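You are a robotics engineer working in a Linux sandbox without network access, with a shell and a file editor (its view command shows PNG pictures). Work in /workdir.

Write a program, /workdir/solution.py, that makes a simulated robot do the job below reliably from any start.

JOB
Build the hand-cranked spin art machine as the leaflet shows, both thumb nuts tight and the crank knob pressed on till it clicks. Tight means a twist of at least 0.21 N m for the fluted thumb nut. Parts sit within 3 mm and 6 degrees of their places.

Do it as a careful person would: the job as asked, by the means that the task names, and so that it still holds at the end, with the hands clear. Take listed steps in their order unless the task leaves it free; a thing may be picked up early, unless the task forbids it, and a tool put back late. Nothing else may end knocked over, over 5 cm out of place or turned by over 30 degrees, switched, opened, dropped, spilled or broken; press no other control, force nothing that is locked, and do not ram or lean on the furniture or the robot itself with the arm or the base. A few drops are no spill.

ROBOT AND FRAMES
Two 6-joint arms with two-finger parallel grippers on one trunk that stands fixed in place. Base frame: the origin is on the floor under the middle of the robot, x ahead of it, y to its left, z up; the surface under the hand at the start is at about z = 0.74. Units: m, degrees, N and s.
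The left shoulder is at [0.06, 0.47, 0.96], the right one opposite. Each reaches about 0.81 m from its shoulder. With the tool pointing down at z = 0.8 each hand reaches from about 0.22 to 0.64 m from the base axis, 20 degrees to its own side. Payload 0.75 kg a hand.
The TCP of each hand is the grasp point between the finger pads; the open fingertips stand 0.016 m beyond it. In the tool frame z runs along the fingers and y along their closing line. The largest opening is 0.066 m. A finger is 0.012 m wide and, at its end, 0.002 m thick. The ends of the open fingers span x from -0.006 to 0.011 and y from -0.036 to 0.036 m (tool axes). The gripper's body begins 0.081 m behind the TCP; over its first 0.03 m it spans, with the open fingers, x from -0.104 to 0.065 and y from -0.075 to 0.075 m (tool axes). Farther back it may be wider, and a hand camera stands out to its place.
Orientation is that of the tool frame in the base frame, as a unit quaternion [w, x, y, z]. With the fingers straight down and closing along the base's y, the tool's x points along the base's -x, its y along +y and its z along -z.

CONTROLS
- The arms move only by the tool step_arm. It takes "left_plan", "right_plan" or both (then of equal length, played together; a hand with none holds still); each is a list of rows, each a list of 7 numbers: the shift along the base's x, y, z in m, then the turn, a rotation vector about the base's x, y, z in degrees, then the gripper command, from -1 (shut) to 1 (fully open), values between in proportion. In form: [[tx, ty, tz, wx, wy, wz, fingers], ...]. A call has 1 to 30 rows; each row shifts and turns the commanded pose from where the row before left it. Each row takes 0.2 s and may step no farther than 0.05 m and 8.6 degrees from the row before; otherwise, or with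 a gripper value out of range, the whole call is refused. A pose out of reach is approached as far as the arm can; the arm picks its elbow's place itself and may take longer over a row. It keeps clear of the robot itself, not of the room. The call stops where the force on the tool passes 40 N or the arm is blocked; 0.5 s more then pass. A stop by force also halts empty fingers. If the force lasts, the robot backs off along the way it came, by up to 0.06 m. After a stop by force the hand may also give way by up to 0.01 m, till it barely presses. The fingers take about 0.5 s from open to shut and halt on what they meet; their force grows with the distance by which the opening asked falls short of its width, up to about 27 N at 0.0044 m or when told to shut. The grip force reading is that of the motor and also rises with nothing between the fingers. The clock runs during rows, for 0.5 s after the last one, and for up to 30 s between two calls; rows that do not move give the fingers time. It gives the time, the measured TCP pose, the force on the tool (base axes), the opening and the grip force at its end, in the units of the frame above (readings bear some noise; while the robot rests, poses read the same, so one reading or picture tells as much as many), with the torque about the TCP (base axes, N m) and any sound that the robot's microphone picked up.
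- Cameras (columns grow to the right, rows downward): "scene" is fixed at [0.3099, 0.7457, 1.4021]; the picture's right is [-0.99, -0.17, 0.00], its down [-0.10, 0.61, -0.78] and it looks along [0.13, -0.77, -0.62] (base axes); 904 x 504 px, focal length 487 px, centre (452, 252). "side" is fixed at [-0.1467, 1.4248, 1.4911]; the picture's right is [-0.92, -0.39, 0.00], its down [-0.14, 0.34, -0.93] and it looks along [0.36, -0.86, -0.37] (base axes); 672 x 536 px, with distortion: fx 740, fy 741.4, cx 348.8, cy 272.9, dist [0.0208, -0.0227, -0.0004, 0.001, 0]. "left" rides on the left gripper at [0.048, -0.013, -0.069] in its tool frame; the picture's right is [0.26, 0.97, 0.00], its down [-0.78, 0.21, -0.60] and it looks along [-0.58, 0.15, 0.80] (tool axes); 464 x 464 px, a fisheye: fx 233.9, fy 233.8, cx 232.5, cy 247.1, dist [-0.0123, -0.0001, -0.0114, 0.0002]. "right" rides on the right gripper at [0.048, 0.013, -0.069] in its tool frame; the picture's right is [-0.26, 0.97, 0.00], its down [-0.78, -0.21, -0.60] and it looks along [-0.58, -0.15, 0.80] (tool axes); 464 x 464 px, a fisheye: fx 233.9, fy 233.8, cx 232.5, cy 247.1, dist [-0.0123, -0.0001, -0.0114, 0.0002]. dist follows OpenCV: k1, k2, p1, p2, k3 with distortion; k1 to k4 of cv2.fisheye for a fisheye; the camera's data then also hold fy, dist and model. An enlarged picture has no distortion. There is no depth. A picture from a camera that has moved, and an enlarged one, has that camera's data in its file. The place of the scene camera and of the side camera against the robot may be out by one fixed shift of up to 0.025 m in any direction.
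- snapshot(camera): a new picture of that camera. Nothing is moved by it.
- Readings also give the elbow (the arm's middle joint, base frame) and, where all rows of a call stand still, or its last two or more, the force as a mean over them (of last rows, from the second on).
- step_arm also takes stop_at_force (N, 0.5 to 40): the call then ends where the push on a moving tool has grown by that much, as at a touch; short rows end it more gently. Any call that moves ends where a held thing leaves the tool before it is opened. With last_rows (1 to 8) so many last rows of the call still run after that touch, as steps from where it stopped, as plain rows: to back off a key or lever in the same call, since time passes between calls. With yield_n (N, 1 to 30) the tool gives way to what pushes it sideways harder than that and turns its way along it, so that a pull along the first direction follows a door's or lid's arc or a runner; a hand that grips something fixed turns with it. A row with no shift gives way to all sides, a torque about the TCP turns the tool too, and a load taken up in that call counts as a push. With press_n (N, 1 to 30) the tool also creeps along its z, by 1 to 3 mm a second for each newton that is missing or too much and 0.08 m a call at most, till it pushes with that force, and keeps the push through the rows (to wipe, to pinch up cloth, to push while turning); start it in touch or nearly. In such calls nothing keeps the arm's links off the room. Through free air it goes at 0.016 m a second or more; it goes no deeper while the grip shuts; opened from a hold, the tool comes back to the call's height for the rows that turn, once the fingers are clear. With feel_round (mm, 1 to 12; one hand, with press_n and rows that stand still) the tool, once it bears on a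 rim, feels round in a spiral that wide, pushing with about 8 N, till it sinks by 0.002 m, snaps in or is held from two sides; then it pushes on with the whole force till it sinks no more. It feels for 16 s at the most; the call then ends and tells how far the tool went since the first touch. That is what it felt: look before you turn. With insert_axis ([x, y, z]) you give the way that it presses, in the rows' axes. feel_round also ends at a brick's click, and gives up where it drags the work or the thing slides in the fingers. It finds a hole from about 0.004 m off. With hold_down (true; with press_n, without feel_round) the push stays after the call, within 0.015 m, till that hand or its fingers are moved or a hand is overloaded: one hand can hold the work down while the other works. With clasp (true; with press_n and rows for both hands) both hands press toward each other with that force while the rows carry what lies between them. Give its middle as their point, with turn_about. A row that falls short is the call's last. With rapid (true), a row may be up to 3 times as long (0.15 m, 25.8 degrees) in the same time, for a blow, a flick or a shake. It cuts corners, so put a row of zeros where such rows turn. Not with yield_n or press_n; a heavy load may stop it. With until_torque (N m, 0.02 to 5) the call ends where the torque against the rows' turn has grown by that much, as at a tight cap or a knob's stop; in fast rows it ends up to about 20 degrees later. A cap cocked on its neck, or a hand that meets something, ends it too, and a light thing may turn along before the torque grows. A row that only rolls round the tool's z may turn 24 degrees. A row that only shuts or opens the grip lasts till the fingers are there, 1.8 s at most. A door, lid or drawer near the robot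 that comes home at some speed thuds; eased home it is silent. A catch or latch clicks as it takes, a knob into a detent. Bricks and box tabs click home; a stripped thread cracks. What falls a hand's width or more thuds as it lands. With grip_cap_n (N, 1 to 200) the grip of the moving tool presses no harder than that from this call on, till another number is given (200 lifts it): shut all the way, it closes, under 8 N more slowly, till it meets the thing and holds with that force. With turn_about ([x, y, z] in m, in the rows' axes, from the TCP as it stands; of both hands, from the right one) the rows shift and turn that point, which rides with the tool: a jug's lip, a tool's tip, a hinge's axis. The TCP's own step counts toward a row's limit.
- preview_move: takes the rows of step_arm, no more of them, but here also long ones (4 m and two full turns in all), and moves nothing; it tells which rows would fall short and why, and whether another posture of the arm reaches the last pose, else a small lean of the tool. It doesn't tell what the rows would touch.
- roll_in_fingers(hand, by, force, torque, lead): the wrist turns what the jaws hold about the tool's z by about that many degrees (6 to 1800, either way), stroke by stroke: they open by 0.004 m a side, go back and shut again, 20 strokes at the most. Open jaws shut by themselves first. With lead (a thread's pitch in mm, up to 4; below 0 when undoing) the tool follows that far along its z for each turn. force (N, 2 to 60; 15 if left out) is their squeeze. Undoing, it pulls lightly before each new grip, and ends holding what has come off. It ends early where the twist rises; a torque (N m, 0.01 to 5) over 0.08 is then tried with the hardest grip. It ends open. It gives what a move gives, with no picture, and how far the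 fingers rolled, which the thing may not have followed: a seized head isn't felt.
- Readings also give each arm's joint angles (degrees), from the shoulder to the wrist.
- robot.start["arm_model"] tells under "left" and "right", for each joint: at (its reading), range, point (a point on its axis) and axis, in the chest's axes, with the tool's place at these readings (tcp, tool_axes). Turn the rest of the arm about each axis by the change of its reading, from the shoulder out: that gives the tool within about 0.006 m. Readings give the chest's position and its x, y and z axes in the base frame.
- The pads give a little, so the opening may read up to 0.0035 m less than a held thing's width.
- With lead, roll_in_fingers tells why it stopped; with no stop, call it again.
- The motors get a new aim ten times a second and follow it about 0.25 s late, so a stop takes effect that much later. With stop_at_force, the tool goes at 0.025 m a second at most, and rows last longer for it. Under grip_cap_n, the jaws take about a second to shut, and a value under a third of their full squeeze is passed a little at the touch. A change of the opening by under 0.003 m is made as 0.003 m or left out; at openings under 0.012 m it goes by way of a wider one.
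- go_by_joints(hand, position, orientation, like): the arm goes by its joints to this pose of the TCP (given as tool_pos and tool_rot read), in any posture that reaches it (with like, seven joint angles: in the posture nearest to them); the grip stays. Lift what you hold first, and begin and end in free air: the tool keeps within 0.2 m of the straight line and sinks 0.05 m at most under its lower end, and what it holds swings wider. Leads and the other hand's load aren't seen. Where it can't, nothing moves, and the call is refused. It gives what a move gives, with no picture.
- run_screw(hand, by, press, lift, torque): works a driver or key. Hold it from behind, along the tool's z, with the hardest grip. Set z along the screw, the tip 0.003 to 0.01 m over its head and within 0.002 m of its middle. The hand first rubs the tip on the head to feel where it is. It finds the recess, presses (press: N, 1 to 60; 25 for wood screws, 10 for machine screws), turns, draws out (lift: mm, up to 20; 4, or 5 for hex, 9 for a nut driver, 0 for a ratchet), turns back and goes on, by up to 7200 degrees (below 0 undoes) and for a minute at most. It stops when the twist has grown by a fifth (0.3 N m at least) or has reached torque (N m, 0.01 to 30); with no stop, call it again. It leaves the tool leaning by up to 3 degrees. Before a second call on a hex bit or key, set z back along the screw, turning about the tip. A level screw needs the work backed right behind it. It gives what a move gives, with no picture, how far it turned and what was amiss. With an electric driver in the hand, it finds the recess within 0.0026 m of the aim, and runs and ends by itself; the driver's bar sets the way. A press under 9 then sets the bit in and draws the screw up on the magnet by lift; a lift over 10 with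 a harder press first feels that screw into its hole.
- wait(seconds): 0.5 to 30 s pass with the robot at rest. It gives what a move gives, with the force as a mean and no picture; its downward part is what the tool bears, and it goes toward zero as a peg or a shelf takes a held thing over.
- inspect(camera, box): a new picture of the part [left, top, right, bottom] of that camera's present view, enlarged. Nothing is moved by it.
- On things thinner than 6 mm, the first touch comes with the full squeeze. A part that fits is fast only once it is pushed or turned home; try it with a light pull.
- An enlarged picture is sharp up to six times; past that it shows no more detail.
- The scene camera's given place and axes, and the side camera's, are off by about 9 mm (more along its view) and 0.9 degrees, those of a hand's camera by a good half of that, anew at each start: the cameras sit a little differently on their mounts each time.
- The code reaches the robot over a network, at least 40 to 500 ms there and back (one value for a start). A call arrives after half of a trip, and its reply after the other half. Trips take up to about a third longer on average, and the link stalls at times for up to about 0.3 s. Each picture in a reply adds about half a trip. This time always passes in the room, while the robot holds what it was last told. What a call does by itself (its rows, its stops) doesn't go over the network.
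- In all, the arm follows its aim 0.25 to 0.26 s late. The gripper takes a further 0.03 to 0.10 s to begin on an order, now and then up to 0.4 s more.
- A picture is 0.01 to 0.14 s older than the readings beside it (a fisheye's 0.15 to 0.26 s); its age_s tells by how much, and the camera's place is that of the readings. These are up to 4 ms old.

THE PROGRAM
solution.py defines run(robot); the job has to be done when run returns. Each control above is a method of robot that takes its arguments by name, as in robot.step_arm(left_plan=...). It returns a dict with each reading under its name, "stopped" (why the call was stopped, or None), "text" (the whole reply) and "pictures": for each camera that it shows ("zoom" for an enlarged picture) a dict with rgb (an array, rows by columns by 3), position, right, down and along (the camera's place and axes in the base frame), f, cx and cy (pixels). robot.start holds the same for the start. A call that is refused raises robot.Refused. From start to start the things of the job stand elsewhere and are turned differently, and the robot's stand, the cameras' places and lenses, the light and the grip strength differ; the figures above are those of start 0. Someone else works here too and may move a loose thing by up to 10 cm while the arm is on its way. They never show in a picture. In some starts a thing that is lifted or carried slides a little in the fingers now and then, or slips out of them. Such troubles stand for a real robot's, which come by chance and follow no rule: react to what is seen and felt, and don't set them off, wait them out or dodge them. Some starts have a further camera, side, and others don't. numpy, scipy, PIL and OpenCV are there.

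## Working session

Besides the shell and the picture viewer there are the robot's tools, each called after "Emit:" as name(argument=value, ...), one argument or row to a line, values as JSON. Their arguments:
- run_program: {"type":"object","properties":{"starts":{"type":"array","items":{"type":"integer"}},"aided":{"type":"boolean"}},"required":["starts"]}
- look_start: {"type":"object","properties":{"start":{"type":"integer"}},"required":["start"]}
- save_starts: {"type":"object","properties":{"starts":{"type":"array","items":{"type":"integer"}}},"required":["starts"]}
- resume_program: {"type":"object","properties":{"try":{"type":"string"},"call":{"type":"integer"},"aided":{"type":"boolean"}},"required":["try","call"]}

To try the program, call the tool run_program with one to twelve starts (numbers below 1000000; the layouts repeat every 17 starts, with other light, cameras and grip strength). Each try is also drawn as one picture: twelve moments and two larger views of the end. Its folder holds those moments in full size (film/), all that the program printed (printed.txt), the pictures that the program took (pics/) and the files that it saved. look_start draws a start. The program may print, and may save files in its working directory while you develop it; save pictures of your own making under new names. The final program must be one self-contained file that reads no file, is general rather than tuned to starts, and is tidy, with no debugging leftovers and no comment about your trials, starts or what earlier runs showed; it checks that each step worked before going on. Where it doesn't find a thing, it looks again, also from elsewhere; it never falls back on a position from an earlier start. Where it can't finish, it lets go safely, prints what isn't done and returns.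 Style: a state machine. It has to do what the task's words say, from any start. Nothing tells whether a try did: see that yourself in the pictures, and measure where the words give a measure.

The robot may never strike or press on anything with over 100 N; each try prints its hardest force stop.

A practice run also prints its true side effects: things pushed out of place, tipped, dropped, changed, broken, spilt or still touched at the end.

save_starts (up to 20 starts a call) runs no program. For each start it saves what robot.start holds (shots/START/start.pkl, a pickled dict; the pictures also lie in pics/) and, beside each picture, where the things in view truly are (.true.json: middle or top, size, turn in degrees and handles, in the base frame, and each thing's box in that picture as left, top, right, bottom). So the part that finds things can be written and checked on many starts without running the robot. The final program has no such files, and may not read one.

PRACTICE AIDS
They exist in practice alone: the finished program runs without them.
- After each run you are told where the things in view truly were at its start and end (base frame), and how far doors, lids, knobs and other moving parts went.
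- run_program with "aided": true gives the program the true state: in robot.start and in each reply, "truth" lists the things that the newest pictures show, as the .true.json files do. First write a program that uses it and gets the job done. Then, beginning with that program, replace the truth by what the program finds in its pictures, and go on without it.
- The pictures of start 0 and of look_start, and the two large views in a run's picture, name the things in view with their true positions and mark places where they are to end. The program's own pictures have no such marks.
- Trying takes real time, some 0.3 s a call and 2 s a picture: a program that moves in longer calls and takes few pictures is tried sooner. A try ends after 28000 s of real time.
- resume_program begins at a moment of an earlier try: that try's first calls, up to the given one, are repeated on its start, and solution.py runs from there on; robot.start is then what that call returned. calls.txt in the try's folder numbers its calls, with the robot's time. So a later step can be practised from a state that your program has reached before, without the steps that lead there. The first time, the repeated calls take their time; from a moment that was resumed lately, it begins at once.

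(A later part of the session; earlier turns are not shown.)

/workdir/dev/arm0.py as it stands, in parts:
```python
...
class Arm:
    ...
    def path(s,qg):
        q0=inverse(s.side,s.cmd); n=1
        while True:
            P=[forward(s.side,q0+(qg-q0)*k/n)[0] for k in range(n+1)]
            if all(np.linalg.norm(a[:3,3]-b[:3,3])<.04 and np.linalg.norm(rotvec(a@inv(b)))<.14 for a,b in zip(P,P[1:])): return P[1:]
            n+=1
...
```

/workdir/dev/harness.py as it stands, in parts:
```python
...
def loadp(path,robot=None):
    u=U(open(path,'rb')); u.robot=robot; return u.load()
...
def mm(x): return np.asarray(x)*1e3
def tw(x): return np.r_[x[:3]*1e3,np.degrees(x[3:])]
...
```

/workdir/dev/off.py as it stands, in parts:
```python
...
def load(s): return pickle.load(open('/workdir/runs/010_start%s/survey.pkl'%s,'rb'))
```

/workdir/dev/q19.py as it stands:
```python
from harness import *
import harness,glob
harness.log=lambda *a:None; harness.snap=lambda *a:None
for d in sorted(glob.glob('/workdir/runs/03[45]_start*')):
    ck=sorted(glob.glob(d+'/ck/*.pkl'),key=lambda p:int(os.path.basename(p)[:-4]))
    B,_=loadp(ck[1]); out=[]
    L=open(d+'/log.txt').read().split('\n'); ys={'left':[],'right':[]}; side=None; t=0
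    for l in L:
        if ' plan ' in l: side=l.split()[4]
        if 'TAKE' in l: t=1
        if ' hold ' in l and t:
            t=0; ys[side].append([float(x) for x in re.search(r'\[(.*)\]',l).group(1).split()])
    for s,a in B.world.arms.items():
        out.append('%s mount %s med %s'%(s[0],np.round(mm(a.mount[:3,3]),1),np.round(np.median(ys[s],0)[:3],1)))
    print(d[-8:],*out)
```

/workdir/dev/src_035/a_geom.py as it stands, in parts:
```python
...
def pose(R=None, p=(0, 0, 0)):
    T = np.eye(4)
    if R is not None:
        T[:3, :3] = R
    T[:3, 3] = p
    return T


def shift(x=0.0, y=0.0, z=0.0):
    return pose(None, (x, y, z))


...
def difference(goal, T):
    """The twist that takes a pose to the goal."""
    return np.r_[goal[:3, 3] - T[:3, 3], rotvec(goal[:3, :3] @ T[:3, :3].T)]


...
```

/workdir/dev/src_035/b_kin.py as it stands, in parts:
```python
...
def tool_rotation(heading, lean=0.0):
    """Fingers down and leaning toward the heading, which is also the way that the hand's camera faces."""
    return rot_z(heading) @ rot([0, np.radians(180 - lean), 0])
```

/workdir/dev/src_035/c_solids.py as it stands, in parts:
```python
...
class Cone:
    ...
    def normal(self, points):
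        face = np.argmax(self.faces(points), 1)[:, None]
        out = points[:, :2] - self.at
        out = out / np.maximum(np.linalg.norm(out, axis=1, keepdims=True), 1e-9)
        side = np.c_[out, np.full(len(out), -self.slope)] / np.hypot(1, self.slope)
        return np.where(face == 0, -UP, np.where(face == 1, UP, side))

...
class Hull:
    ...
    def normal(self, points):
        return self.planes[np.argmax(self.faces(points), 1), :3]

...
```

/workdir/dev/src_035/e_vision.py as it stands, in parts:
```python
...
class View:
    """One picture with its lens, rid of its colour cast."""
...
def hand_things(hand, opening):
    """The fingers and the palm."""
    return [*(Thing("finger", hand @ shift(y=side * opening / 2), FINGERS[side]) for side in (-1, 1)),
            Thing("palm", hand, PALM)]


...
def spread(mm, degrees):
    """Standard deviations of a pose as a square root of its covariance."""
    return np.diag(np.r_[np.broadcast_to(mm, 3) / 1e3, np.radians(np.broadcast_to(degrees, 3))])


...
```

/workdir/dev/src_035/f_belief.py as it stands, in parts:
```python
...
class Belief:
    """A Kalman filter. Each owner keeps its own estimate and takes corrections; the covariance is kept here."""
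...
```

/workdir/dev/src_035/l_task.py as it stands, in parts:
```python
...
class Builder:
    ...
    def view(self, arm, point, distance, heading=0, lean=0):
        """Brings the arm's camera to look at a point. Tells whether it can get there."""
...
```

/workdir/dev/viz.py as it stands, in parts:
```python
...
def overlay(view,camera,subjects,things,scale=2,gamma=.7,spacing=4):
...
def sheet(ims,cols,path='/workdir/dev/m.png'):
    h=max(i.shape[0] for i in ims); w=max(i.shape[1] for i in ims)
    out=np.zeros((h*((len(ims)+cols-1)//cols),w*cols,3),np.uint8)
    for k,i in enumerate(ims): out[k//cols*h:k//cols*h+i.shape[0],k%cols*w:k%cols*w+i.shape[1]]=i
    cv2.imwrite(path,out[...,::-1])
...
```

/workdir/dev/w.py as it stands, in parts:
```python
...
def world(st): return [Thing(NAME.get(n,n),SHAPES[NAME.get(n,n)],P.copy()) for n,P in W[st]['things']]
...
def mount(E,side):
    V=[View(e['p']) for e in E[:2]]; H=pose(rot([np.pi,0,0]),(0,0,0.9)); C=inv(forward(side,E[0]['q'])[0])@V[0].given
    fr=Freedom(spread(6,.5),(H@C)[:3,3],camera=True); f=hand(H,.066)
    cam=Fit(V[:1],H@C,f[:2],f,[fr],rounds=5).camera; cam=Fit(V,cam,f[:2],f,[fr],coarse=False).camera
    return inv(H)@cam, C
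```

```bash
cd /workdir && grep -n "def hand_things" -B30 -A14 src/d_parts.py src/e_vision.py | cut -c1-220 | tail -60; sed -n '/^class Fit/,$p' src/e_vision.py
```

```text
src/e_vision.py-66-        return np.c_[flat * (np.sin(angle) / radius)[:, None], np.cos(angle)]
src/e_vision.py-67-
src/e_vision.py-68-    def shows(self, pixels, margin=3.0):
src/e_vision.py-69-        inside = ((pixels >= margin) & (pixels <= self.size - 1 - margin)).all(1)
src/e_vision.py-70-        if self.fisheye:
src/e_vision.py-71-            inside &= np.linalg.norm(pixels - self.middle, axis=1) < 1.05 * self.f[0] - margin
src/e_vision.py-72-        return inside
src/e_vision.py-73-
src/e_vision.py-74-    def sample(self, pixels):
src/e_vision.py-75-        return cv2.remap(self.rgb, pixels.astype(np.float32), None, cv2.INTER_CUBIC, borderMode=cv2.BORDER_REPLICATE)
src/e_vision.py-76-
src/e_vision.py-77-
src/e_vision.py-78-class Thing:
src/e_vision.py-79-    def __init__(self, kind, at=None, shape=None):
src/e_vision.py-80-        self.kind, self.shape, self.pose = kind, shape or SHAPES[kind], at
src/e_vision.py-81-        self.seat, self.home, self.score, self.square = None, None, 0.0, 0.0
src/e_vision.py-82-        self.doubted = self.propped = False
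src/e_vision.py-83-
src/e_vision.py-84-    @property
src/e_vision.py-85-    def middle(self):
src/e_vision.py-86-        return apply(self.pose, self.shape.centre)
src/e_vision.py-87-
src/e_vision.py-88-    @property
src/e_vision.py-89-    def points(self):
src/e_vision.py-90-        return apply(self.pose, self.shape.points)
src/e_vision.py-91-
src/e_vision.py-92-    def correct(self, twist):
src/e_vision.py-93-        self.pose = twisted(self.pose, twist)
src/e_vision.py-94-
src/e_vision.py-95-
src/e_vision.py:96:def hand_things(hand, opening):
src/e_vision.py-97-    """The fingers and the palm."""
src/e_vision.py-98-    return [*(Thing("finger", hand @ shift(y=side * opening / 2), FINGERS[side]) for side in (-1, 1)),
src/e_vision.py-99-            Thing("palm", hand, PALM)]
src/e_vision.py-100-
src/e_vision.py-101-
src/e_vision.py-102-def cast(things, eye, rays):
src/e_vision.py-103-    """For rays from the eye: the distance, colour number, normal and index of the thing that each meets first."""
src/e_vision.py-104-    down = rays[:, 2] < -1e-3
src/e_vision.py-105-    depth = np.where(down, (TABLE_Z - 0.0005 - eye[2]) / np.minimum(rays[:, 2], -1e-3), FAR)
src/e_vision.py-106-    colour, normal, owner = down.astype(int), np.tile(UP, (len(rays), 1)), np.full(len(rays), -1)
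src/e_vision.py-107-    for k, thing in enumerate(things):
src/e_vision.py-108-        R = thing.pose[:3, :3]
src/e_vision.py-109-        near = near_sphere(eye, rays, apply(thing.pose, thing.shape.centre), thing.shape.radius)
src/e_vision.py-110-        if not len(near):
class Fit:
    """Moves the camera and the subjects till their edges lie on those in the views, which share one camera pose.

    The root spans the twists that are deemed possible: six rows for the camera, then six for each subject.
    The riders are things that move with the camera."""

    def __init__(self, views, camera, subjects, things, root, rounds=4, start=0.0, riders=()):
        self.camera, self.subjects, self.root, self.sway = camera, subjects, root, 0.0
        self.value, self.covariance = np.zeros(root.shape[1]), np.eye(root.shape[1])
        self.support, self.count = np.zeros(len(subjects)), np.zeros(len(subjects))
        self.advance(self.value + start)
        grain = 1.5
        for turn in range(rounds):
            scene = things + [Thing(rider.kind, self.camera @ inv(camera) @ rider.pose, rider.shape) for rider in riders]
            edges = [e for e in (Edges(view, self.camera, subjects, scene) for view in views) if len(e.points)]
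            if sum(len(e.points) for e in edges) < 6:
                return
            J = np.vstack([self.columns(e) for e in edges]) @ root
            self.sway = np.percentile(np.linalg.norm(J, axis=1), 90)
            reach = 3 + 2 * grain if turn else np.clip(3 * self.sway, 5, 70)
            score, offset = (np.vstack(part) for part in zip(*(e.search(reach) for e in edges)))
            owner = np.concatenate([e.owner for e in edges])
            trust = np.concatenate([np.where(e.border, 1.0, 0.5) for e in edges]) * rarity(edges, owner, len(subjects))
            step = np.zeros(len(self.value))
            if not turn:
                step, grain = vote(score, J, trust)
            best = np.argsort(-score, axis=1)[:, :8]
            score, offset = np.take_along_axis(score, best, 1), np.take_along_axis(offset, best, 1)
            self.count = np.bincount(owner, trust, len(subjects))
            share = trust * np.minimum(INDEPENDENT_EDGES / self.count[owner], 1)
            for width in np.geomspace(grain, max(grain / 2.5, 0.6), 8):
                miss = offset - (J @ step)[:, None]
                near = score * np.exp(-0.5 * (miss / width) ** 2)
                weight = near / (near.sum(1, keepdims=True) + 0.15) * share[:, None] / (0.5 + 0.4 * width) ** 2
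                information = J.T @ (J * weight.sum(1)[:, None]) + np.eye(len(step))
                step += np.linalg.solve(information, J.T @ (weight * miss).sum(1) - self.value - step)
            self.advance(step)
            self.covariance = np.linalg.inv(information)
            slack = np.concatenate([e.slack for e in edges])[:, None]
            match = np.minimum((score * np.exp(-0.5 * ((offset - (J @ step)[:, None]) / slack) ** 2)).max(1) * 2, 1)
            self.support = np.bincount(owner, match * trust, len(subjects)) / np.maximum(self.count, 1)
            moved = np.sqrt(np.mean((J @ step) ** 2))
            if moved < 0.4 and grain < 1.6:
                return
            grain = max(grain / 2, 1.0, min(moved / 4, 4))

    @property
    def overall(self):
        return self.support @ self.count / max(self.count.sum(), 20)

    def columns(self, edges):
        """How far each edge point moves across its edge for each twist."""
        J = np.zeros((len(edges.points), len(self.subjects) + 1, 6))
        origins = np.array([thing.pose[:3, 3] for thing in self.subjects])[edges.owner]
        J[:, 0] = -np.c_[edges.gain, np.cross(edges.points - self.camera[:3, 3], edges.gain)]
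        J[np.arange(len(J)), edges.owner + 1] = np.c_[edges.gain, np.cross(edges.points - origins, edges.gain)]
        return J.reshape(len(J), -1)

    def advance(self, step):
        self.value += step
        twists = (self.root @ step).reshape(-1, 6)
        self.camera = twisted(self.camera, twists[0])
        for thing, twist in zip(self.subjects, twists[1:]):
            thing.correct(twist)


def fit_alone(views, camera, thing, things, root, rounds=4):
    """Fits one thing from a known camera pose."""
    return Fit(views, camera, [thing], [thing, *(t for t in things if t is not thing)], np.vstack([0 * root, root]), rounds)
```

```bash
cd /workdir; cat runs/035_start121/pics/007_left.json; echo; cat runs/035_start121/pics/008_zoom.json; echo; sed -n 1,66p src/e_vision.py; grep -n "FINGERS" -B12 -A6 src/d_parts.py | cut -c1-200; ls runs | tail -75 | tr '\n' ' '
```

```text
{"position": [0.4068, 0.1059, 1.0671], "right": [0.0009, 1.0, 0.0012], "down": [0.8019, -0.0014, 0.5975], "along": [0.5975, 0.0004, -0.8019], "f": 233.9, "cx": 232.5, "cy": 247.1, "fy": 233.8, "dist": [-0.0123, -0.0001, -0.0114, 0.0002], "model": "fisheye", "age_s": 0.175}
{"position": [0.4068, 0.1059, 1.0672], "right": [0.0009, 1.0, 0.0012], "down": [0.8019, -0.0014, 0.5975], "along": [0.5975, 0.0004, -0.8019], "f": 438.6, "cx": 233.2, "cy": 326.1, "age_s": 0.162}
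from d_parts import *


# ---------------------------------------------------------------- fitting shapes to the edges in pictures

TABLE_Z = 0.74
INDEPENDENT_EDGES = 20
HUES = {"orange": (25, 11), "yellow": (54, 11), "brass": (42, 14), "green": (135, 20), "teal": (175, 14),
        "blue": (213, 16), "purple": (275, 20), "pink": (338, 12), "red": (357, 10)}
GLOSSY = ("teal", "pink")
ROUNDED = ("teal bottle", "pink bottle", "nut")
GREYS = {"table": 1.0, "white": 1.3, "paper": 1.6, "slate": 0.42, "black": 0.27, "steel": 0.0}
COLOURS = [None, *GREYS, *HUES]
SHADE = np.array([0.0, *GREYS.values(), *[0.0] * len(HUES)])


def hue_sat_value(rgb):
    hsv = cv2.cvtColor(rgb.astype(np.float32).reshape(-1, 1, 3), cv2.COLOR_RGB2HSV).reshape(rgb.shape)
    return hsv[..., 0], hsv[..., 1] * hsv[..., 2] / (hsv[..., 2] + 12), hsv[..., 2]


def likeness(colour, hue, sat):
    """How well hues and saturations suit a colour, from 0 to 1."""
    if colour in HUES:
        middle, width = HUES[colour]
        off = np.abs((hue - middle + 180) % 360 - 180) / width
        return np.clip(2 - off, 0, 1) * np.clip((sat - (0.07 if colour in GLOSSY else 0.17)) / 0.2, 0, 1)
    return np.clip((0.55 - sat) / 0.25, 0, 1)


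class View:
    """One picture with its lens, rid of its colour cast."""

    def __init__(self, picture, white=None):
        rgb = np.asarray(picture["rgb"], np.float32)
        if white is None:
            some = rgb[:len(rgb) // 2:3, ::3].reshape(-1, 3)
            _, sat, value = hue_sat_value(some)
            some = np.vstack([some[(sat < 0.3) & (value > 70) & (value < 245)], np.ones(3)])
            some = some[some.mean(1) >= np.percentile(some.mean(1), 60)]
            white = np.median(some / some.mean(1, keepdims=True), 0).astype(np.float32)
        self.rgb, self.white = rgb / white, white
        self.size = np.array(self.rgb.shape[1::-1])
        grey = self.rgb[::3].mean(2)
        self.grain = np.median(np.abs(grey[:, 2:] - grey[:, :-2])[(grey[:, 2:] > 20) | (grey[:, 2:] >= np.median(grey))])
        self.f = np.array([picture["f"], picture.get("fy", picture["f"])])
        self.middle = np.array([picture["cx"], picture["cy"]]) - 0.5
        u, _, vt = np.linalg.svd(np.array([picture["right"], picture["down"], picture["along"]]).T)
        self.given = pose(u @ vt, picture["position"])
        self.fisheye = picture.get("model") == "fisheye"
        self.angles = np.linspace(0, 1.45, 3000)
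        if self.fisheye:
            self.radii = self.angles * np.polyval([*picture["dist"][::-1], 1], self.angles ** 2)

    def project(self, points):
        if not self.fisheye:
            return points[:, :2] / np.maximum(points[:, 2:], 1e-4) * self.f + self.middle
        off = np.maximum(np.linalg.norm(points[:, :2], axis=1), 1e-9)
        radius = np.interp(np.arctan2(off, points[:, 2]), self.angles, self.radii)
        return points[:, :2] * (radius / off)[:, None] * self.f + self.middle

    def rays(self, pixels):
        flat = (np.asarray(pixels, float) - self.middle) / self.f
        radius = np.maximum(np.linalg.norm(flat, axis=1), 1e-9)
        angle = np.interp(radius, self.radii, self.angles) if self.fisheye else np.arctan(radius)
        return np.c_[flat * (np.sin(angle) / radius)[:, None], np.cos(angle)]
101-    "bowl": turned("blue", [(0, 81.9), (51, 81.9), (52, 80.9)], [(0, 14.6), (6.5, 14.6), (6.5, 78.3), (52, 78.3)])
102-    + turned("blue", [(6.5, 18.2), (11.7, 18.2)], [(6.5, 14.6), (11.7, 14.6)]),
103-    "cradle": cradle_solids(),
104-    "canvas": [Solid("white", block(0, 15.3, 99.7, 49.6)), Solid("white", block(15.3, 16, 99.7, 49.6, taper=0.7))],
105-    "ring": turned("red", [(0, 86.7), (12.5, 86.7), (16, 82.8)], [(0, 83), (8.4, 83), (8.4, 67), (16, 67)]),
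106-    "crank arm": crank_arm_solids(),
107-    "knob": turned("black", [(0, 10.8), (18, 10.8), (26.6, 12.4), (30, 12.25), (32.3, 11), (34.2, 8.6), (KNOB_TOP, 5)], [(0, 4), (18, 4)]),
108-    "leaflet": [Solid("paper", Hull([(x, 0.5 * up + 0.87 * back, 4 + 0.87 * up - 0.5 * back)
109-                                     for x in (-210, 210) for up in (0, 297) for back in (0, 3)]))],
110-}.items()}
111-SQUARES = {"crank gear": Shape(square_end("orange", 41.5, 54)), "spindle gear": Shape(square_end("yellow", 57.3, 70))}
112-UNDER_SQUARES = {kind: Shape([solid for solid in SHAPES[kind].solids if solid.colour]) for kind in SQUARES}
113:FINGERS = {side: Shape(finger_solids(side)) for side in (-1, 1)}
114-PALM = Shape([Solid(None, block(-125, -70, 50, 150, (-5, 0)))])
029_start48 029_start49 029_start50 030_start51 030_start53 030_start54 030_start55 030_start57 030_start58 030_start61 030_start63 030_start64 030_start65 030_start66 030_start67 031_start61 031_start68 031_start69 031_start70 031_start71 031_start72 031_start73 031_start74 031_start75 031_start76 031_start77 031_start79 032_start80 032_start81 032_start82 032_start83 032_start84 032_start85 032_start86 032_start87 032_start88 032_start89 032_start90 032_start91 033_start100 033_start101 033_start102 033_start103 033_start92 033_start93 033_start94 033_start95 033_start96 033_start97 033_start98 033_start99 034_start104 034_start105 034_start106 034_start107 034_start108 034_start109 034_start110 034_start111 034_start112 034_start113 034_start114 034_start115 035_start116 035_start117 035_start118 035_start119 035_start120 035_start121 035_start122 035_start123 035_start124 035_start125 035_start126 035_start127 
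```

```bash
cd /workdir/dev && ls ../shots | head -30 | tr '\n' ' '; cat > q20.py <<'EOF'
from harness import *
import glob
for p in sorted(glob.glob('/workdir/shots/*/start.pkl'))[:8]:
    s=pickle.load(open(p,'rb'))
    for side in SIDES:
        a=Arm(type('R',(),{'start':s})(),side,Belief()); print(p[15:20],side,np.round(mm(a.mount[:3,3]),2),np.round(a.mount[:3,2]*1e3,1),a.view.f,a.view.middle)
EOF
python3 q20.py; grep -n "def finger_solids" -A16 ../src/d_parts.py | cut -c1-200; sed -n '/^class Edges/,/^class Fit/p' ../src/e_vision.py
```

```text
0 1 10 11 12 13 14 15 16 2 3 4 5 6 7 8 9 0/sta left [ 46.5 -12.7 -68.8] [-575.5  153.3  803.3] [233.9 233.8] [232.  246.6]
0/sta right [ 47.2  14.2 -69.4] [-575.5 -154.   803.2] [233.9 233.8] [232.  246.6]
1/sta left [ 46.9 -13.4 -69.2] [-576.8  152.3  802.6] [233.9 233.8] [232.  246.6]
1/sta right [ 47.1  13.6 -69.3] [-576.8 -153.4  802.4] [233.9 233.8] [232.  246.6]
10/st left [ 49.2 -12.2 -69.1] [-578.   153.9  801.4] [233.9 233.8] [232.  246.6]
10/st right [ 48.7  11.7 -69.6] [-578.1 -151.6  801.7] [233.9 233.8] [232.  246.6]
11/st left [ 48.3 -11.4 -68.6] [-577.   154.5  802. ] [233.9 233.8] [232.  246.6]
11/st right [ 49.2  12.  -69.6] [-576.9 -153.4  802.3] [233.9 233.8] [232.  246.6]
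12/st left [ 47.7 -13.8 -68.8] [-578.   153.   801.5] [233.9 233.8] [232.  246.6]
12/st right [ 46.4  12.6 -69.5] [-577.8 -152.6  801.8] [233.9 233.8] [232.  246.6]
13/st left [ 48.7 -11.3 -68.8] [-577.4  154.   801.8] [233.9 233.8] [232.  246.6]
13/st right [ 48.9  12.2 -69.4] [-577.3 -152.8  802.1] [233.9 233.8] [232.  246.6]
14/st left [ 47.1 -14.  -68.9] [-575.9  153.5  803. ] [233.9 233.8] [232.  246.6]
14/st right [ 46.3  13.1 -69.5] [-576.8 -151.9  802.6] [233.9 233.8] [232.  246.6]
15/st left [ 48.9 -11.4 -69.3] [-577.8  153.6  801.6] [233.9 233.8] [232.  246.6]
15/st right [ 49.6  12.  -69.5] [-578.  -152.7  801.6] [233.9 233.8] [232.  246.6]
74:def finger_solids(side):
75-    knuckle = [(12.65, 3.8, -20), (12.85, 17.75, -20), (-16.6, 3.35, -20), (-17, 14, -20)]
76-    tip = [(x, y, 16) for x in (5.7, -4.3) for y in (0, 1.65)]
77-    upper = [(17, 4, -38), (16.5, 24, -36), (-30, 6.5, -54), (-29, 26, -54), (-20, 6, -72), (-20, 26, -72),
78-             (15, 7, -72), (15, 26, -72)]
79-    bulge = [(x, y, z) for x, z, inner in ((15, -36, 4), (21, -39, 4.5), (24.5, -44, 5), (24.5, -52, 6), (17, -59, 7))
80-             for y in (inner, 26)]
81-    mirror = np.array([1, side, 1])
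82-    return [Solid("black", Hull((tip + knuckle) * mirror)), Solid(None, Hull((knuckle + upper) * mirror)),
83-            Solid(None, Hull(bulge * mirror))]
84-
85-
86-SHAPES = {name: Shape(solids) for name, solids in {
87-    "base": base_solids(),
88-    "bush": spacer("brass", 9.95, 8, 3.4),
89-    "pillar": spacer("steel", 9, 41, 4.35),
90-    "crank gear": turned("orange", [(0, 51.9), (8, 51.9), (8, 10.85), (30.8, 10.85), (30.8, 7.9), (41.5, 7.9)])
class Edges:
    """Points on the edges of some things that a view should show, with the colours on both sides."""

    def __init__(self, view, camera, subjects, things, spacing=5.0, most=260):
        self.view = view
        eye, back = camera[:3, 3], inv(camera)
        found = [np.zeros((0, 7))]
        for k, thing in enumerate(subjects):
            local_eye = apply(inv(thing.pose), eye)
            away = np.linalg.norm(thing.shape.centre - local_eye)
            step = max(spacing * away / view.f[0], thing.shape.radius / 50)
            outline = thing.shape.outline(local_eye, step)
            found.append(np.c_[apply(thing.pose, outline[:, :3]), outline[:, 3:] @ thing.pose[:3, :3].T,
                               np.full(len(outline), k)])
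        found = np.vstack(found)
        seen = apply(back, found[:, :3])
        found = found[view.shows(view.project(seen)) & (seen[:, 2] > 0.01)]
        to = found[:, :3] - eye
        away = np.linalg.norm(to, axis=1)
        found = found[cast(things, eye, to / away[:, None])[0] > away - 2e-4]
        pixels = view.project(apply(back, found[:, :3]))
        along = view.project(apply(back, found[:, :3] + 1e-4 * found[:, 3:6])) - pixels
        across = np.c_[-along[:, 1], along[:, 0]] / np.maximum(np.linalg.norm(along, axis=1), 1e-9)[:, None]
        probes = np.vstack([pixels + offset * across for offset in (-2.5, -0.1, 0.1, 2.5)])
        depth, colour, normal, _ = (x.reshape(4, len(found), *x.shape[1:])
                                    for x in cast(things, eye, view.rays(probes) @ camera[:3, :3].T))
        bends = (normal[:-1] * normal[1:]).sum(-1)
        jumps = np.abs(np.diff(depth, axis=0)) > 0.004
        plain = (colour[0] == colour[1]) & (colour[2] == colour[3]) & (colour > 0).all(0)
        border = colour[1] != colour[2]
        angular = np.array([thing.kind not in ROUNDED for thing in subjects])[found[:, 6].astype(int)]
        crease = ~border & ((bends[1] < 0.85) & angular | jumps[1]) & (bends[0] > 0.8) & (bends[2] > 0.8)
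        shade = SHADE[colour[1:3]] * (0.72 + 0.28 * normal[1:3, :, 2])
        contrast = np.log((shade[1] + 1e-3) / (shade[0] + 1e-3)) * (shade > 0).all(0)
        faint = border & (shade > 0).all(0) & (np.abs(contrast) < 0.14)
        keep = []
        for k in range(len(subjects)):
            own = np.flatnonzero(plain & (border | crease) & ~faint & (found[:, 6] == k))
            keep.append(own[np.linspace(0, len(own) - 1, min(len(own), most)).astype(int)])
        keep = np.concatenate(keep)
        self.points, self.owner = found[keep, :3], found[keep, 6].astype(int)
        self.pixels, self.across = pixels[keep], across[keep]
        self.before, self.after, self.border = colour[1][keep], colour[2][keep], border[keep]
        self.rises = np.sign(contrast[keep]) * self.border
        self.cools = np.diff(colour[1:3, keep] == COLOURS.index("slate"), axis=0)[0] * -self.rises * \
            (SHADE[colour[1:3, keep]].max(0) >= 1)
        moved = [view.project(apply(back, self.points + 1e-5 * axis)) for axis in np.eye(3)]
        self.gain = np.stack([((m - self.pixels) * self.across).sum(1) / 1e-5 for m in moved], 1)
        self.slack = np.hypot(1.1, 0.00025 * np.linalg.norm(self.gain, axis=1))

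    def search(self, reach):
        """Looks across each edge. Gives how well each half-pixel step suits it, and the exact offsets."""
        steps = np.arange(-2 * int(reach) - 7, 2 * int(reach) + 8) / 2
        where = self.pixels[:, None] + steps[None, :, None] * self.across[:, None]
        beside = np.clip(self.slack - 0.7, 0.6, 2)[:, None, None] * self.across[:, None, ::-1] * [1, -1]
        rgb = np.clip(sum(self.view.sample(where + k * beside) for k in range(-2, 3)) / 5, 0, 255)
        change = rgb[:, 2:] - rgb[:, :-2]
        light = change @ np.array([0.3, 0.59, 0.11], np.float32)
        slope = np.sqrt(light ** 2 + 0.15 * ((change - light[..., None]) ** 2).sum(-1))
        left, mid, right = slope[:, 3:-5], slope[:, 4:-4], slope[:, 5:-3]
        hue, sat, value = hue_sat_value(rgb)
        fits = []
        for colours, part in ((self.before, np.s_[1:-9]), (self.after, np.s_[9:-1])):
            fit = np.ones_like(mid)
            for c in np.unique(colours):
                rows = colours == c
                fit[rows] = likeness(COLOURS[c], hue[rows, part], sat[rows, part])
                if COLOURS[c] in GLOSSY:
                    fit[rows] = np.maximum(fit[rows], 0.5 * (sat[rows, part] < 0.25))
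                elif COLOURS[c] == "brass":
                    fit[rows] = np.maximum(fit[rows], np.where(value[rows, part] < 30, 0.7, 0.25 * (sat[rows, part] < 0.3)))
            fits.append(0.04 + 0.96 * fit)
        ratio = np.log((value[:, 9:-1] + 8) / (value[:, 1:-9] + 8))
        order = np.where(self.rises[:, None] == 0, 1, np.clip(0.1 + self.rises[:, None] * ratio / 0.08, 0.04, 1))
        blue = np.log((rgb[..., 2] + 8) / (rgb[..., 0] + 8))
        cooler = np.clip(self.cools[:, None] * (blue[:, 9:-1] - blue[:, 1:-9]) / 0.06, 0.1, 1)
        order = np.where(self.cools[:, None] == 0, order, cooler * (0.6 + 0.4 * order))
        floor = np.where(self.border, 0.05, 0.025)[:, None] * value[:, 5:-5] + 1.5
        clean = np.maximum(mid ** 2 - (0.9 * self.view.grain) ** 2, 0)
        strength = clean / (clean + floor ** 2)
        strength = strength * np.minimum(1, (mid / np.maximum(ndimage.maximum_filter1d(mid, 13), 1e-6)) ** 2 * 1.5)
        shown = self.view.shows(where[:, 5:-5].reshape(-1, 2), 2).reshape(mid.shape)
        between = np.clip(0.25 * (left - right) / np.minimum(left - 2 * mid + right, -1e-6), -0.3, 0.3)
        return (mid >= left) * (mid > right) * shown * strength * fits[0] * fits[1] * order, steps[5:-5] + between


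def spread(mm, degrees):
    """Standard deviations of a pose as a square root of its covariance."""
    return np.diag(np.r_[np.broadcast_to(mm, 3) / 1e3, np.radians(np.broadcast_to(degrees, 3))])


def rarity(edges, owner, count):
    """Weights for edge points: the few that fix a direction count for more than the many along a straight edge."""
    points, gain = (np.vstack([getattr(e, name) for e in edges]) for name in ("points", "gain"))
    gain = gain / np.maximum(np.linalg.norm(gain, axis=1, keepdims=True), 1e-9)
    weight = np.ones(len(points))
    for k in range(count):
        own = owner == k
        if own.sum() > 12:
            arm = points[own] - points[own].mean(0)
            J = np.c_[gain[own], np.cross(arm, gain[own]) / np.sqrt((arm ** 2).sum(1).mean())]
            leverage = (J @ np.linalg.inv(J.T @ J + 0.01 * len(J) * np.eye(6)) * J).sum(1)
            weight[own] = np.minimum(leverage / leverage.mean(), 3)
    return weight


def vote(score, J, trust):
    """A coarse search along the directions in which the prediction is least sure. Gives the step and its grain."""
    u, s, vt = np.linalg.svd(J, full_matrices=False)
    sway = s / np.sqrt(len(J))
    count = int(min((sway > 1.0).sum(), 3))
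    if count == 0:
        return np.zeros(J.shape[1]), 1.5
    grain = max(1.2, np.prod(5.2 * sway[:count]) ** (1 / count) / (17, 34, 17)[count - 1], *sway[count:count + 1] * 0.7)
    grids = [np.arange(-int(2.6 * w / grain), int(2.6 * w / grain) + 1) * grain / w for w in sway[:count]]
    tries = np.stack(np.meshgrid(*grids), -1).reshape(-1, count)
    tries = tries[(tries ** 2).sum(1) <= 2.9 ** 2]
    rows = np.linspace(0, len(J) - 1, min(len(J), 300)).astype(int)
    wide = np.minimum(ndimage.gaussian_filter1d(score[rows], 2 * grain, mode="constant") * 5 * grain, 1)
    index = np.rint(2 * tries @ (u[rows, :count] * s[:count]).T + score.shape[1] // 2).astype(int)
    total = wide[np.arange(len(rows)), np.clip(index, 0, score.shape[1] - 1)] @ trust[rows] / trust[rows].sum()
    return tries[np.argmax(total - 0.004 * (tries ** 2).sum(1))] @ vt[:count], 1.3 * grain


class Fit:
```

```bash
cd /workdir/dev && cat > q20.py <<'EOF'
"""mount test bed"""
from harness import *
import glob
S=pickle.load(open('/workdir/shots/0/start.pkl','rb'))
NOM={}
for side in SIDES:
    m=Arm(type('R',(),{'start':S})(),side,Belief()).mount; m[:3,3]=(.0479,-.0126*SIDES[side],-.0692); NOM[side]=m
def load(f,white=None):
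    return View(dict(json.load(open(f[:-4]+'.json')),rgb=cv2.imread(f)[...,::-1]),white)
def pair(d,side):
    fs=sorted(glob.glob(d+'/pics/*.png'),key=lambda f:int(os.path.basename(f).split('_')[0]))
    i=[k for k,f in enumerate(fs) if f.endswith(side+'.png') and not os.path.basename(f).startswith('000')][0]
    v=load(fs[i]); return [v,load(fs[i+1],v.white)]
HAND_=pose(tool_rotation(0),(0,0,1)); TH=hand_things(HAND_,OPEN)
def old(views,mount,stages=None):
    camera=HAND_@mount
    for used,m,deg in stages or ((views[:1],6,.5),(views,1.5,.3)):
        fit=Fit(used,camera,TH[:2],TH,np.vstack([spread(m,deg),np.zeros((12,6))]),rounds=5); camera=fit.camera
    return fit.overall,inv(HAND_)@camera
DIRS=sorted(d for d in glob.glob('/workdir/runs/03[0-9]_start*') if os.path.exists(d+'/pics/007_left.png') or len(glob.glob(d+'/pics/00*_left.png'))>1)
if __name__=='__main__':
    out={}
    for d in DIRS[int(sys.argv[1])::2]:
        for side in SIDES:
            V=pair(d,side); t=time.process_time(); a=old(V,NOM[side]); t=time.process_time()-t
            rng=np.random.default_rng(0); R_=[old(V,shift(*rng.normal(0,.004,3))@inv(Arm.FINGER_FRAME)@NOM[side]) for k in range(10)]
            b=max(R_,key=lambda r:r[0]); out[d,side]=(a,R_)
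            print(d[-12:],side[0],'%.2f best %.2f'%(a[0],b[0]),'diff',tw(difference(a[1],b[1])),'best-nom',tw(difference(b[1],inv(Arm.FINGER_FRAME)@NOM[side])),'agree',sum(np.linalg.norm(difference(r[1],b[1])[:3])<.001 for r in R_),'%.1fs'%t,flush=True)
    pickle.dump(out,open('mounts%s.pkl'%sys.argv[1],'wb'))
EOF
(python3 q20.py 0 > o1.txt & python3 q20.py 1 > o2.txt; wait); cat o1.txt o2.txt | sort -k3 -n | head -32; cat o1.txt o2.txt | wc -l
```

```text
035_start127 r 0.52 best 0.86 diff [  4.4  -4.6 -14.8   0.9   0.5  -1.7] best-nom [-7.6 -4.7 11.4  0.3  0.1  0.4] agree 5 0.1s
033_start101 r 0.67 best 0.67 diff [-0.  0. -0.  0.  0.  0.] best-nom [ 2.8 -2.5 -1.2 -0.2 -0.1  0. ] agree 9 0.1s
034_start109 r 0.69 best 0.69 diff [ 0.  0.  0.  0. -0.  0.] best-nom [ 0.1 -7.4 -0.3 -0.3  0.3 -0. ] agree 9 0.1s
/032_start90 r 0.70 best 0.70 diff [-0.  0.  0.  0.  0.  0.] best-nom [-3.2  3.4 -0.  -0.   0.1 -0.2] agree 10 0.1s
/031_start75 r 0.73 best 0.73 diff [-0.  0.  0.  0. -0.  0.] best-nom [ 1.9 -2.1 -1.4 -0.3 -0.5  0.3] agree 9 0.1s
035_start124 r 0.74 best 0.74 diff [ 0. -0.  0. -0. -0. -0.] best-nom [ 1.6  4.1 -1.9 -0.7 -0.2  0.5] agree 10 0.1s
035_start121 r 0.76 best 0.91 diff [ 1.8 -1.  -7.8  0.7  0.3 -0.4] best-nom [-13.   -0.6   5.1  -0.1  -0.5  -0.3] agree 4 0.1s
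/033_start92 r 0.78 best 0.78 diff [-0.  0.  0.  0.  0.  0.] best-nom [-4.3 -0.9  4.3 -0.4 -0.4 -0.1] agree 10 0.1s
034_start115 r 0.79 best 0.80 diff [ 0. -0.  0. -0. -0. -0.] best-nom [-5.5  2.7 -1.   0.2 -0.4  0.3] agree 9 0.1s
035_start118 r 0.79 best 0.79 diff [ 0.  0.  0.  0. -0.  0.] best-nom [-4.1  1.5  1.1  0.  -0.4 -0.5] agree 10 0.1s
/033_start95 r 0.80 best 0.80 diff [ 0.  0.  0.  0. -0.  0.] best-nom [-0.9 -2.4 -1.7 -0.5 -0.8 -0.1] agree 10 0.1s
/033_start98 r 0.80 best 0.80 diff [ 0. -0.  0. -0. -0. -0.] best-nom [-2.2 -1.2  2.4  0.3 -0.2  0.3] agree 10 0.1s
034_start108 r 0.80 best 0.81 diff [ 0.  0.  0.  0. -0.  0.] best-nom [ 3.   1.1 -1.6 -0.2 -0.4 -0.1] agree 10 0.1s
035_start116 l 0.80 best 0.80 diff [ 0.  0.  0.  0. -0.  0.] best-nom [-4.3  2.8  3.4 -0.4 -0.2  0.4] agree 10 0.1s
035_start126 r 0.80 best 0.80 diff [ 0. -0. -0. -0. -0. -0.] best-nom [-1.4  4.2  1.2  0.   0.  -0.4] agree 10 0.1s
/031_start71 r 0.81 best 0.81 diff [ 0. -0. -0. -0.  0. -0.] best-nom [ 0.7  3.1 -4.3 -0.1 -0.2 -0.2] agree 10 0.1s
035_start122 r 0.81 best 0.81 diff [-0.  0. -0.  0.  0.  0.] best-nom [  3.5  -1.5 -11.5   0.3   0.1   0. ] agree 10 0.1s
035_start125 r 0.81 best 0.81 diff [ 0.  0.  0.  0. -0.  0.] best-nom [-2.  -2.6  3.1  0.1 -0.1  0.2] agree 10 0.1s
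/032_start83 r 0.82 best 0.82 diff [ 0.  0.  0.  0. -0.  0.] best-nom [ 2.8 -4.6 -4.5 -0.1 -0.2  0. ] agree 10 0.1s
/032_start84 r 0.82 best 0.82 diff [ 0. -0.  0. -0. -0. -0.] best-nom [-3.5  1.1 -0.6  0.   0.1  0.3] agree 10 0.1s
034_start107 r 0.82 best 0.82 diff [ 0. -0. -0. -0. -0. -0.] best-nom [ 3.2  3.9  1.1 -0.3  0.2 -0.3] agree 10 0.1s
034_start114 l 0.82 best 0.83 diff [ 0.  0. -0.  0. -0.  0.] best-nom [ 2.4 -4.7 -7.3  0.  -0.5  0. ] agree 9 0.1s
/031_start61 r 0.83 best 0.84 diff [-0.  0.  0.  0. -0.  0.] best-nom [-3.5 -2.8 -0.4 -0.4  0.3 -0.2] agree 10 0.1s
/031_start79 r 0.83 best 0.84 diff [ 0. -0. -0. -0. -0. -0.] best-nom [-3.5 -1.7 -4.  -0.1  0.3 -0.1] agree 10 0.1s
/033_start97 l 0.83 best 0.83 diff [-0.  0. -0.  0.  0.  0.] best-nom [-0.2 -0.7  1.2  0.2 -0.4 -0. ] agree 10 0.1s
034_start106 r 0.83 best 0.83 diff [ 0. -0.  0. -0. -0. -0.] best-nom [-0.9  2.5  7.8  0.1 -0.1 -0.4] agree 10 0.1s
034_start111 l 0.83 best 0.84 diff [-0. -0.  0. -0.  0. -0.] best-nom [-3.5 -3.   4.9 -0.6 -0.1  0.1] agree 10 0.1s
/032_start80 l 0.84 best 0.85 diff [-0.  0. -0.  0.  0.  0.] best-nom [ 0.2 -4.9 -4.7  0.4 -0.1 -0.2] agree 9 0.1s
034_start112 r 0.84 best 0.84 diff [-0.  0. -0.  0.  0.  0.] best-nom [-2.6 -2.8 -6.   0.  -0.3  0. ] agree 10 0.1s
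/031_start73 r 0.85 best 0.85 diff [ 0. -0. -0. -0. -0. -0.] best-nom [  6.7   2.8 -12.4   0.2   0.1  -0.5] agree 8 0.1s
/031_start74 r 0.85 best 0.85 diff [ 0.  0.  0.  0. -0.  0.] best-nom [-4.8 -7.8  4.6 -0.5  0.5  0.5] agree 9 0.1s
/032_start82 r 0.85 best 0.85 diff [ 0. -0.  0. -0. -0. -0.] best-nom [-5.3 -1.   6.   0.1 -0.2 -0.1] agree 10 0.1s
120
```

```bash
cd /workdir/dev && cat > q21.py <<'EOF'
from q20 import *
rows=[]
for d in DIRS[int(sys.argv[1])::2]:
    for side in SIDES:
        V=pair(d,side); rng=np.random.default_rng(1)
        R_=[old(V,shift(*rng.normal(0,.005,3))@inv(Arm.FINGER_FRAME)@NOM[side]) for k in range(30)]
        b=max(R_,key=lambda r:r[0]); far=[r for r in R_ if np.linalg.norm(difference(r[1],b[1])[:3])>.001]
        s=max(far,key=lambda r:r[0]) if far else (0,b[1])
        ran=''
        ck=sorted(glob.glob(d+'/ck/*.pkl'),key=lambda p:int(os.path.basename(p)[:-4]))
        try: ran=' ran-best %.1f'%np.linalg.norm(mm(loadp(ck[1])[0].world.arms[side].mount[:3,3]-b[1][:3,3]))
        except Exception as e: pass
        print(d[-12:],side[0],'gap %.2f best %.2f'%(b[0]-s[0],b[0]),'agree',30-len(far),'second',tw(difference(s[1],b[1]))[:3],ran,flush=True)
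EOF
(python3 q21.py 0 > o1.txt & python3 q21.py 1 > o2.txt; wait); cat o1.txt o2.txt | sort -k4 -n | head -14; echo; cat o1.txt o2.txt | sort -k8 -n | head -8; echo; cat o1.txt o2.txt | grep ran-best | awk '$NF>0.3'
```

```text
034_start114 l gap 0.03 best 0.83 agree 28 second [-5.7 -3.  14. ]  ran-best 0.1
/032_start81 r gap 0.04 best 0.87 agree 29 second [-5.3  3.7 13.6]  ran-best 0.1
035_start118 r gap 0.04 best 0.83 agree 2 second [  5.   -3.5 -13.7]  ran-best 15.0
/032_start83 r gap 0.05 best 0.82 agree 27 second [-4.6  4.2 12.1]  ran-best 0.1
/031_start68 r gap 0.07 best 0.92 agree 27 second [-4.6  3.2 13.5]  ran-best 0.1
/033_start94 l gap 0.08 best 0.88 agree 27 second [-5.4 -3.1 13.8] 
034_start104 l gap 0.08 best 0.86 agree 21 second [-2.1  3.8  7.3]  ran-best 8.5
034_start109 r gap 0.08 best 0.69 agree 29 second [-3.1 -4.2  9.4]  ran-best 0.1
034_start112 r gap 0.08 best 0.84 agree 27 second [-4.4  3.6 13. ]  ran-best 0.0
/031_start73 r gap 0.09 best 0.85 agree 27 second [-5.2  3.2 13.7]  ran-best 0.1
/032_start80 r gap 0.09 best 0.90 agree 26 second [-4.9  3.5 12.8]  ran-best 0.1
/033_start95 l gap 0.09 best 0.93 agree 28 second [-2.7  4.   8.3] 
/031_start68 l gap 0.10 best 0.89 agree 28 second [-5.7 -3.4 14.4]  ran-best 0.1
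/031_start72 r gap 0.10 best 0.87 agree 22 second [ 1.6 -0.6 -5.6]  ran-best 0.0

035_start118 r gap 0.04 best 0.83 agree 2 second [  5.   -3.5 -13.7]  ran-best 15.0
035_start121 r gap 0.14 best 0.91 agree 13 second [ 1.8 -1.1 -7.8]  ran-best 8.0
035_start127 r gap 0.33 best 0.86 agree 20 second [ 2.  -2.1 -5.9]  ran-best 0.0
034_start104 l gap 0.08 best 0.86 agree 21 second [-2.1  3.8  7.3]  ran-best 8.5
/031_start72 r gap 0.10 best 0.87 agree 22 second [ 1.6 -0.6 -5.6]  ran-best 0.0
034_start113 l gap 0.16 best 0.94 agree 22 second [-2.2  4.1  7.2]  ran-best 0.0
034_start104 r gap 0.15 best 0.96 agree 24 second [-5.9  4.  13.5]  ran-best 0.0
034_start115 r gap 0.11 best 0.80 agree 24 second [-1.9 -4.2  6.8]  ran-best 8.2

034_start104 l gap 0.08 best 0.86 agree 21 second [-2.1  3.8  7.3]  ran-best 8.5
035_start118 r gap 0.04 best 0.83 agree 2 second [  5.   -3.5 -13.7]  ran-best 15.0
034_start115 r gap 0.11 best 0.80 agree 24 second [-1.9 -4.2  6.8]  ran-best 8.2
035_start121 r gap 0.14 best 0.91 agree 13 second [ 1.8 -1.1 -7.8]  ran-best 8.0
```

```bash
cd /workdir/dev && cat viz.py | head -30; cat > q22.py <<'EOF'
from q20 import *
from viz import overlay,sheet
ims=[]
for run,side in(('035_start118','right'),('035_start121','right'),('034_start104','left')):
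    d='/workdir/runs/'+run; V=pair(d,side); rng=np.random.default_rng(1)
    R_=[old(V,shift(*rng.normal(0,.005,3))@inv(Arm.FINGER_FRAME)@NOM[side]) for k in range(30)]
    b=max(R_,key=lambda r:r[0]); s=max([r for r in R_ if np.linalg.norm(difference(r[1],b[1])[:3])>.001],key=lambda r:r[0])
    for r in(b,s):
        im=overlay(V[1],HAND_@r[1],TH[:2],TH,scale=640/V[1].rgb.shape[0],gamma=.5,spacing=7); ims.append(cv2.putText(im,'%s %.2f'%(run[-3:],r[0]),(4,16),0,.55,(255,0,0),1))
sheet([ims[i] for i in(0,2,4,1,3,5)],3)
EOF
python3 q22.py
```

```text
import sys; sys.path[:0]=['/workdir/src','/workdir/dev']
from e_vision import *
import pickle
np.set_printoptions(precision=2,suppress=True,linewidth=200)
def overlay(view,camera,subjects,things,scale=2,gamma=.7,spacing=4):
    im=(255*(np.clip(view.rgb,0,255)/255)**gamma).astype(np.uint8)
    im=cv2.resize(im,None,fx=scale,fy=scale,interpolation=cv2.INTER_CUBIC)
    e=Edges(view,camera,subjects,things,spacing=spacing,most=2000) if subjects else None
    if e and len(e.points):
        sc,off=e.search(3); m=(sc*np.exp(-.5*(off/e.slack[:,None])**2)).max(1)
        for p,k in zip(e.pixels,m):
            q=((p+.5)*scale-.5)*16
            cv2.circle(im,(int(q[0]),int(q[1])),12,(0,255,0) if k>.3 else (255,0,255),-1,cv2.LINE_AA,4)
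    return im
def sheet(ims,cols,path='/workdir/dev/m.png'):
    h=max(i.shape[0] for i in ims); w=max(i.shape[1] for i in ims)
    out=np.zeros((h*((len(ims)+cols-1)//cols),w*cols,3),np.uint8)
    for k,i in enumerate(ims): out[k//cols*h:k//cols*h+i.shape[0],k%cols*w:k%cols*w+i.shape[1]]=i
    cv2.imwrite(path,out[...,::-1])
def tpose(t): return pose(rot_z(t['yaw']),(*t['centre'][:2],t['foot_top_z'][0]))
def truth(L):
    tr=L[0]['r']['truth']; return tr['things'] if isinstance(tr,dict) else tr
```

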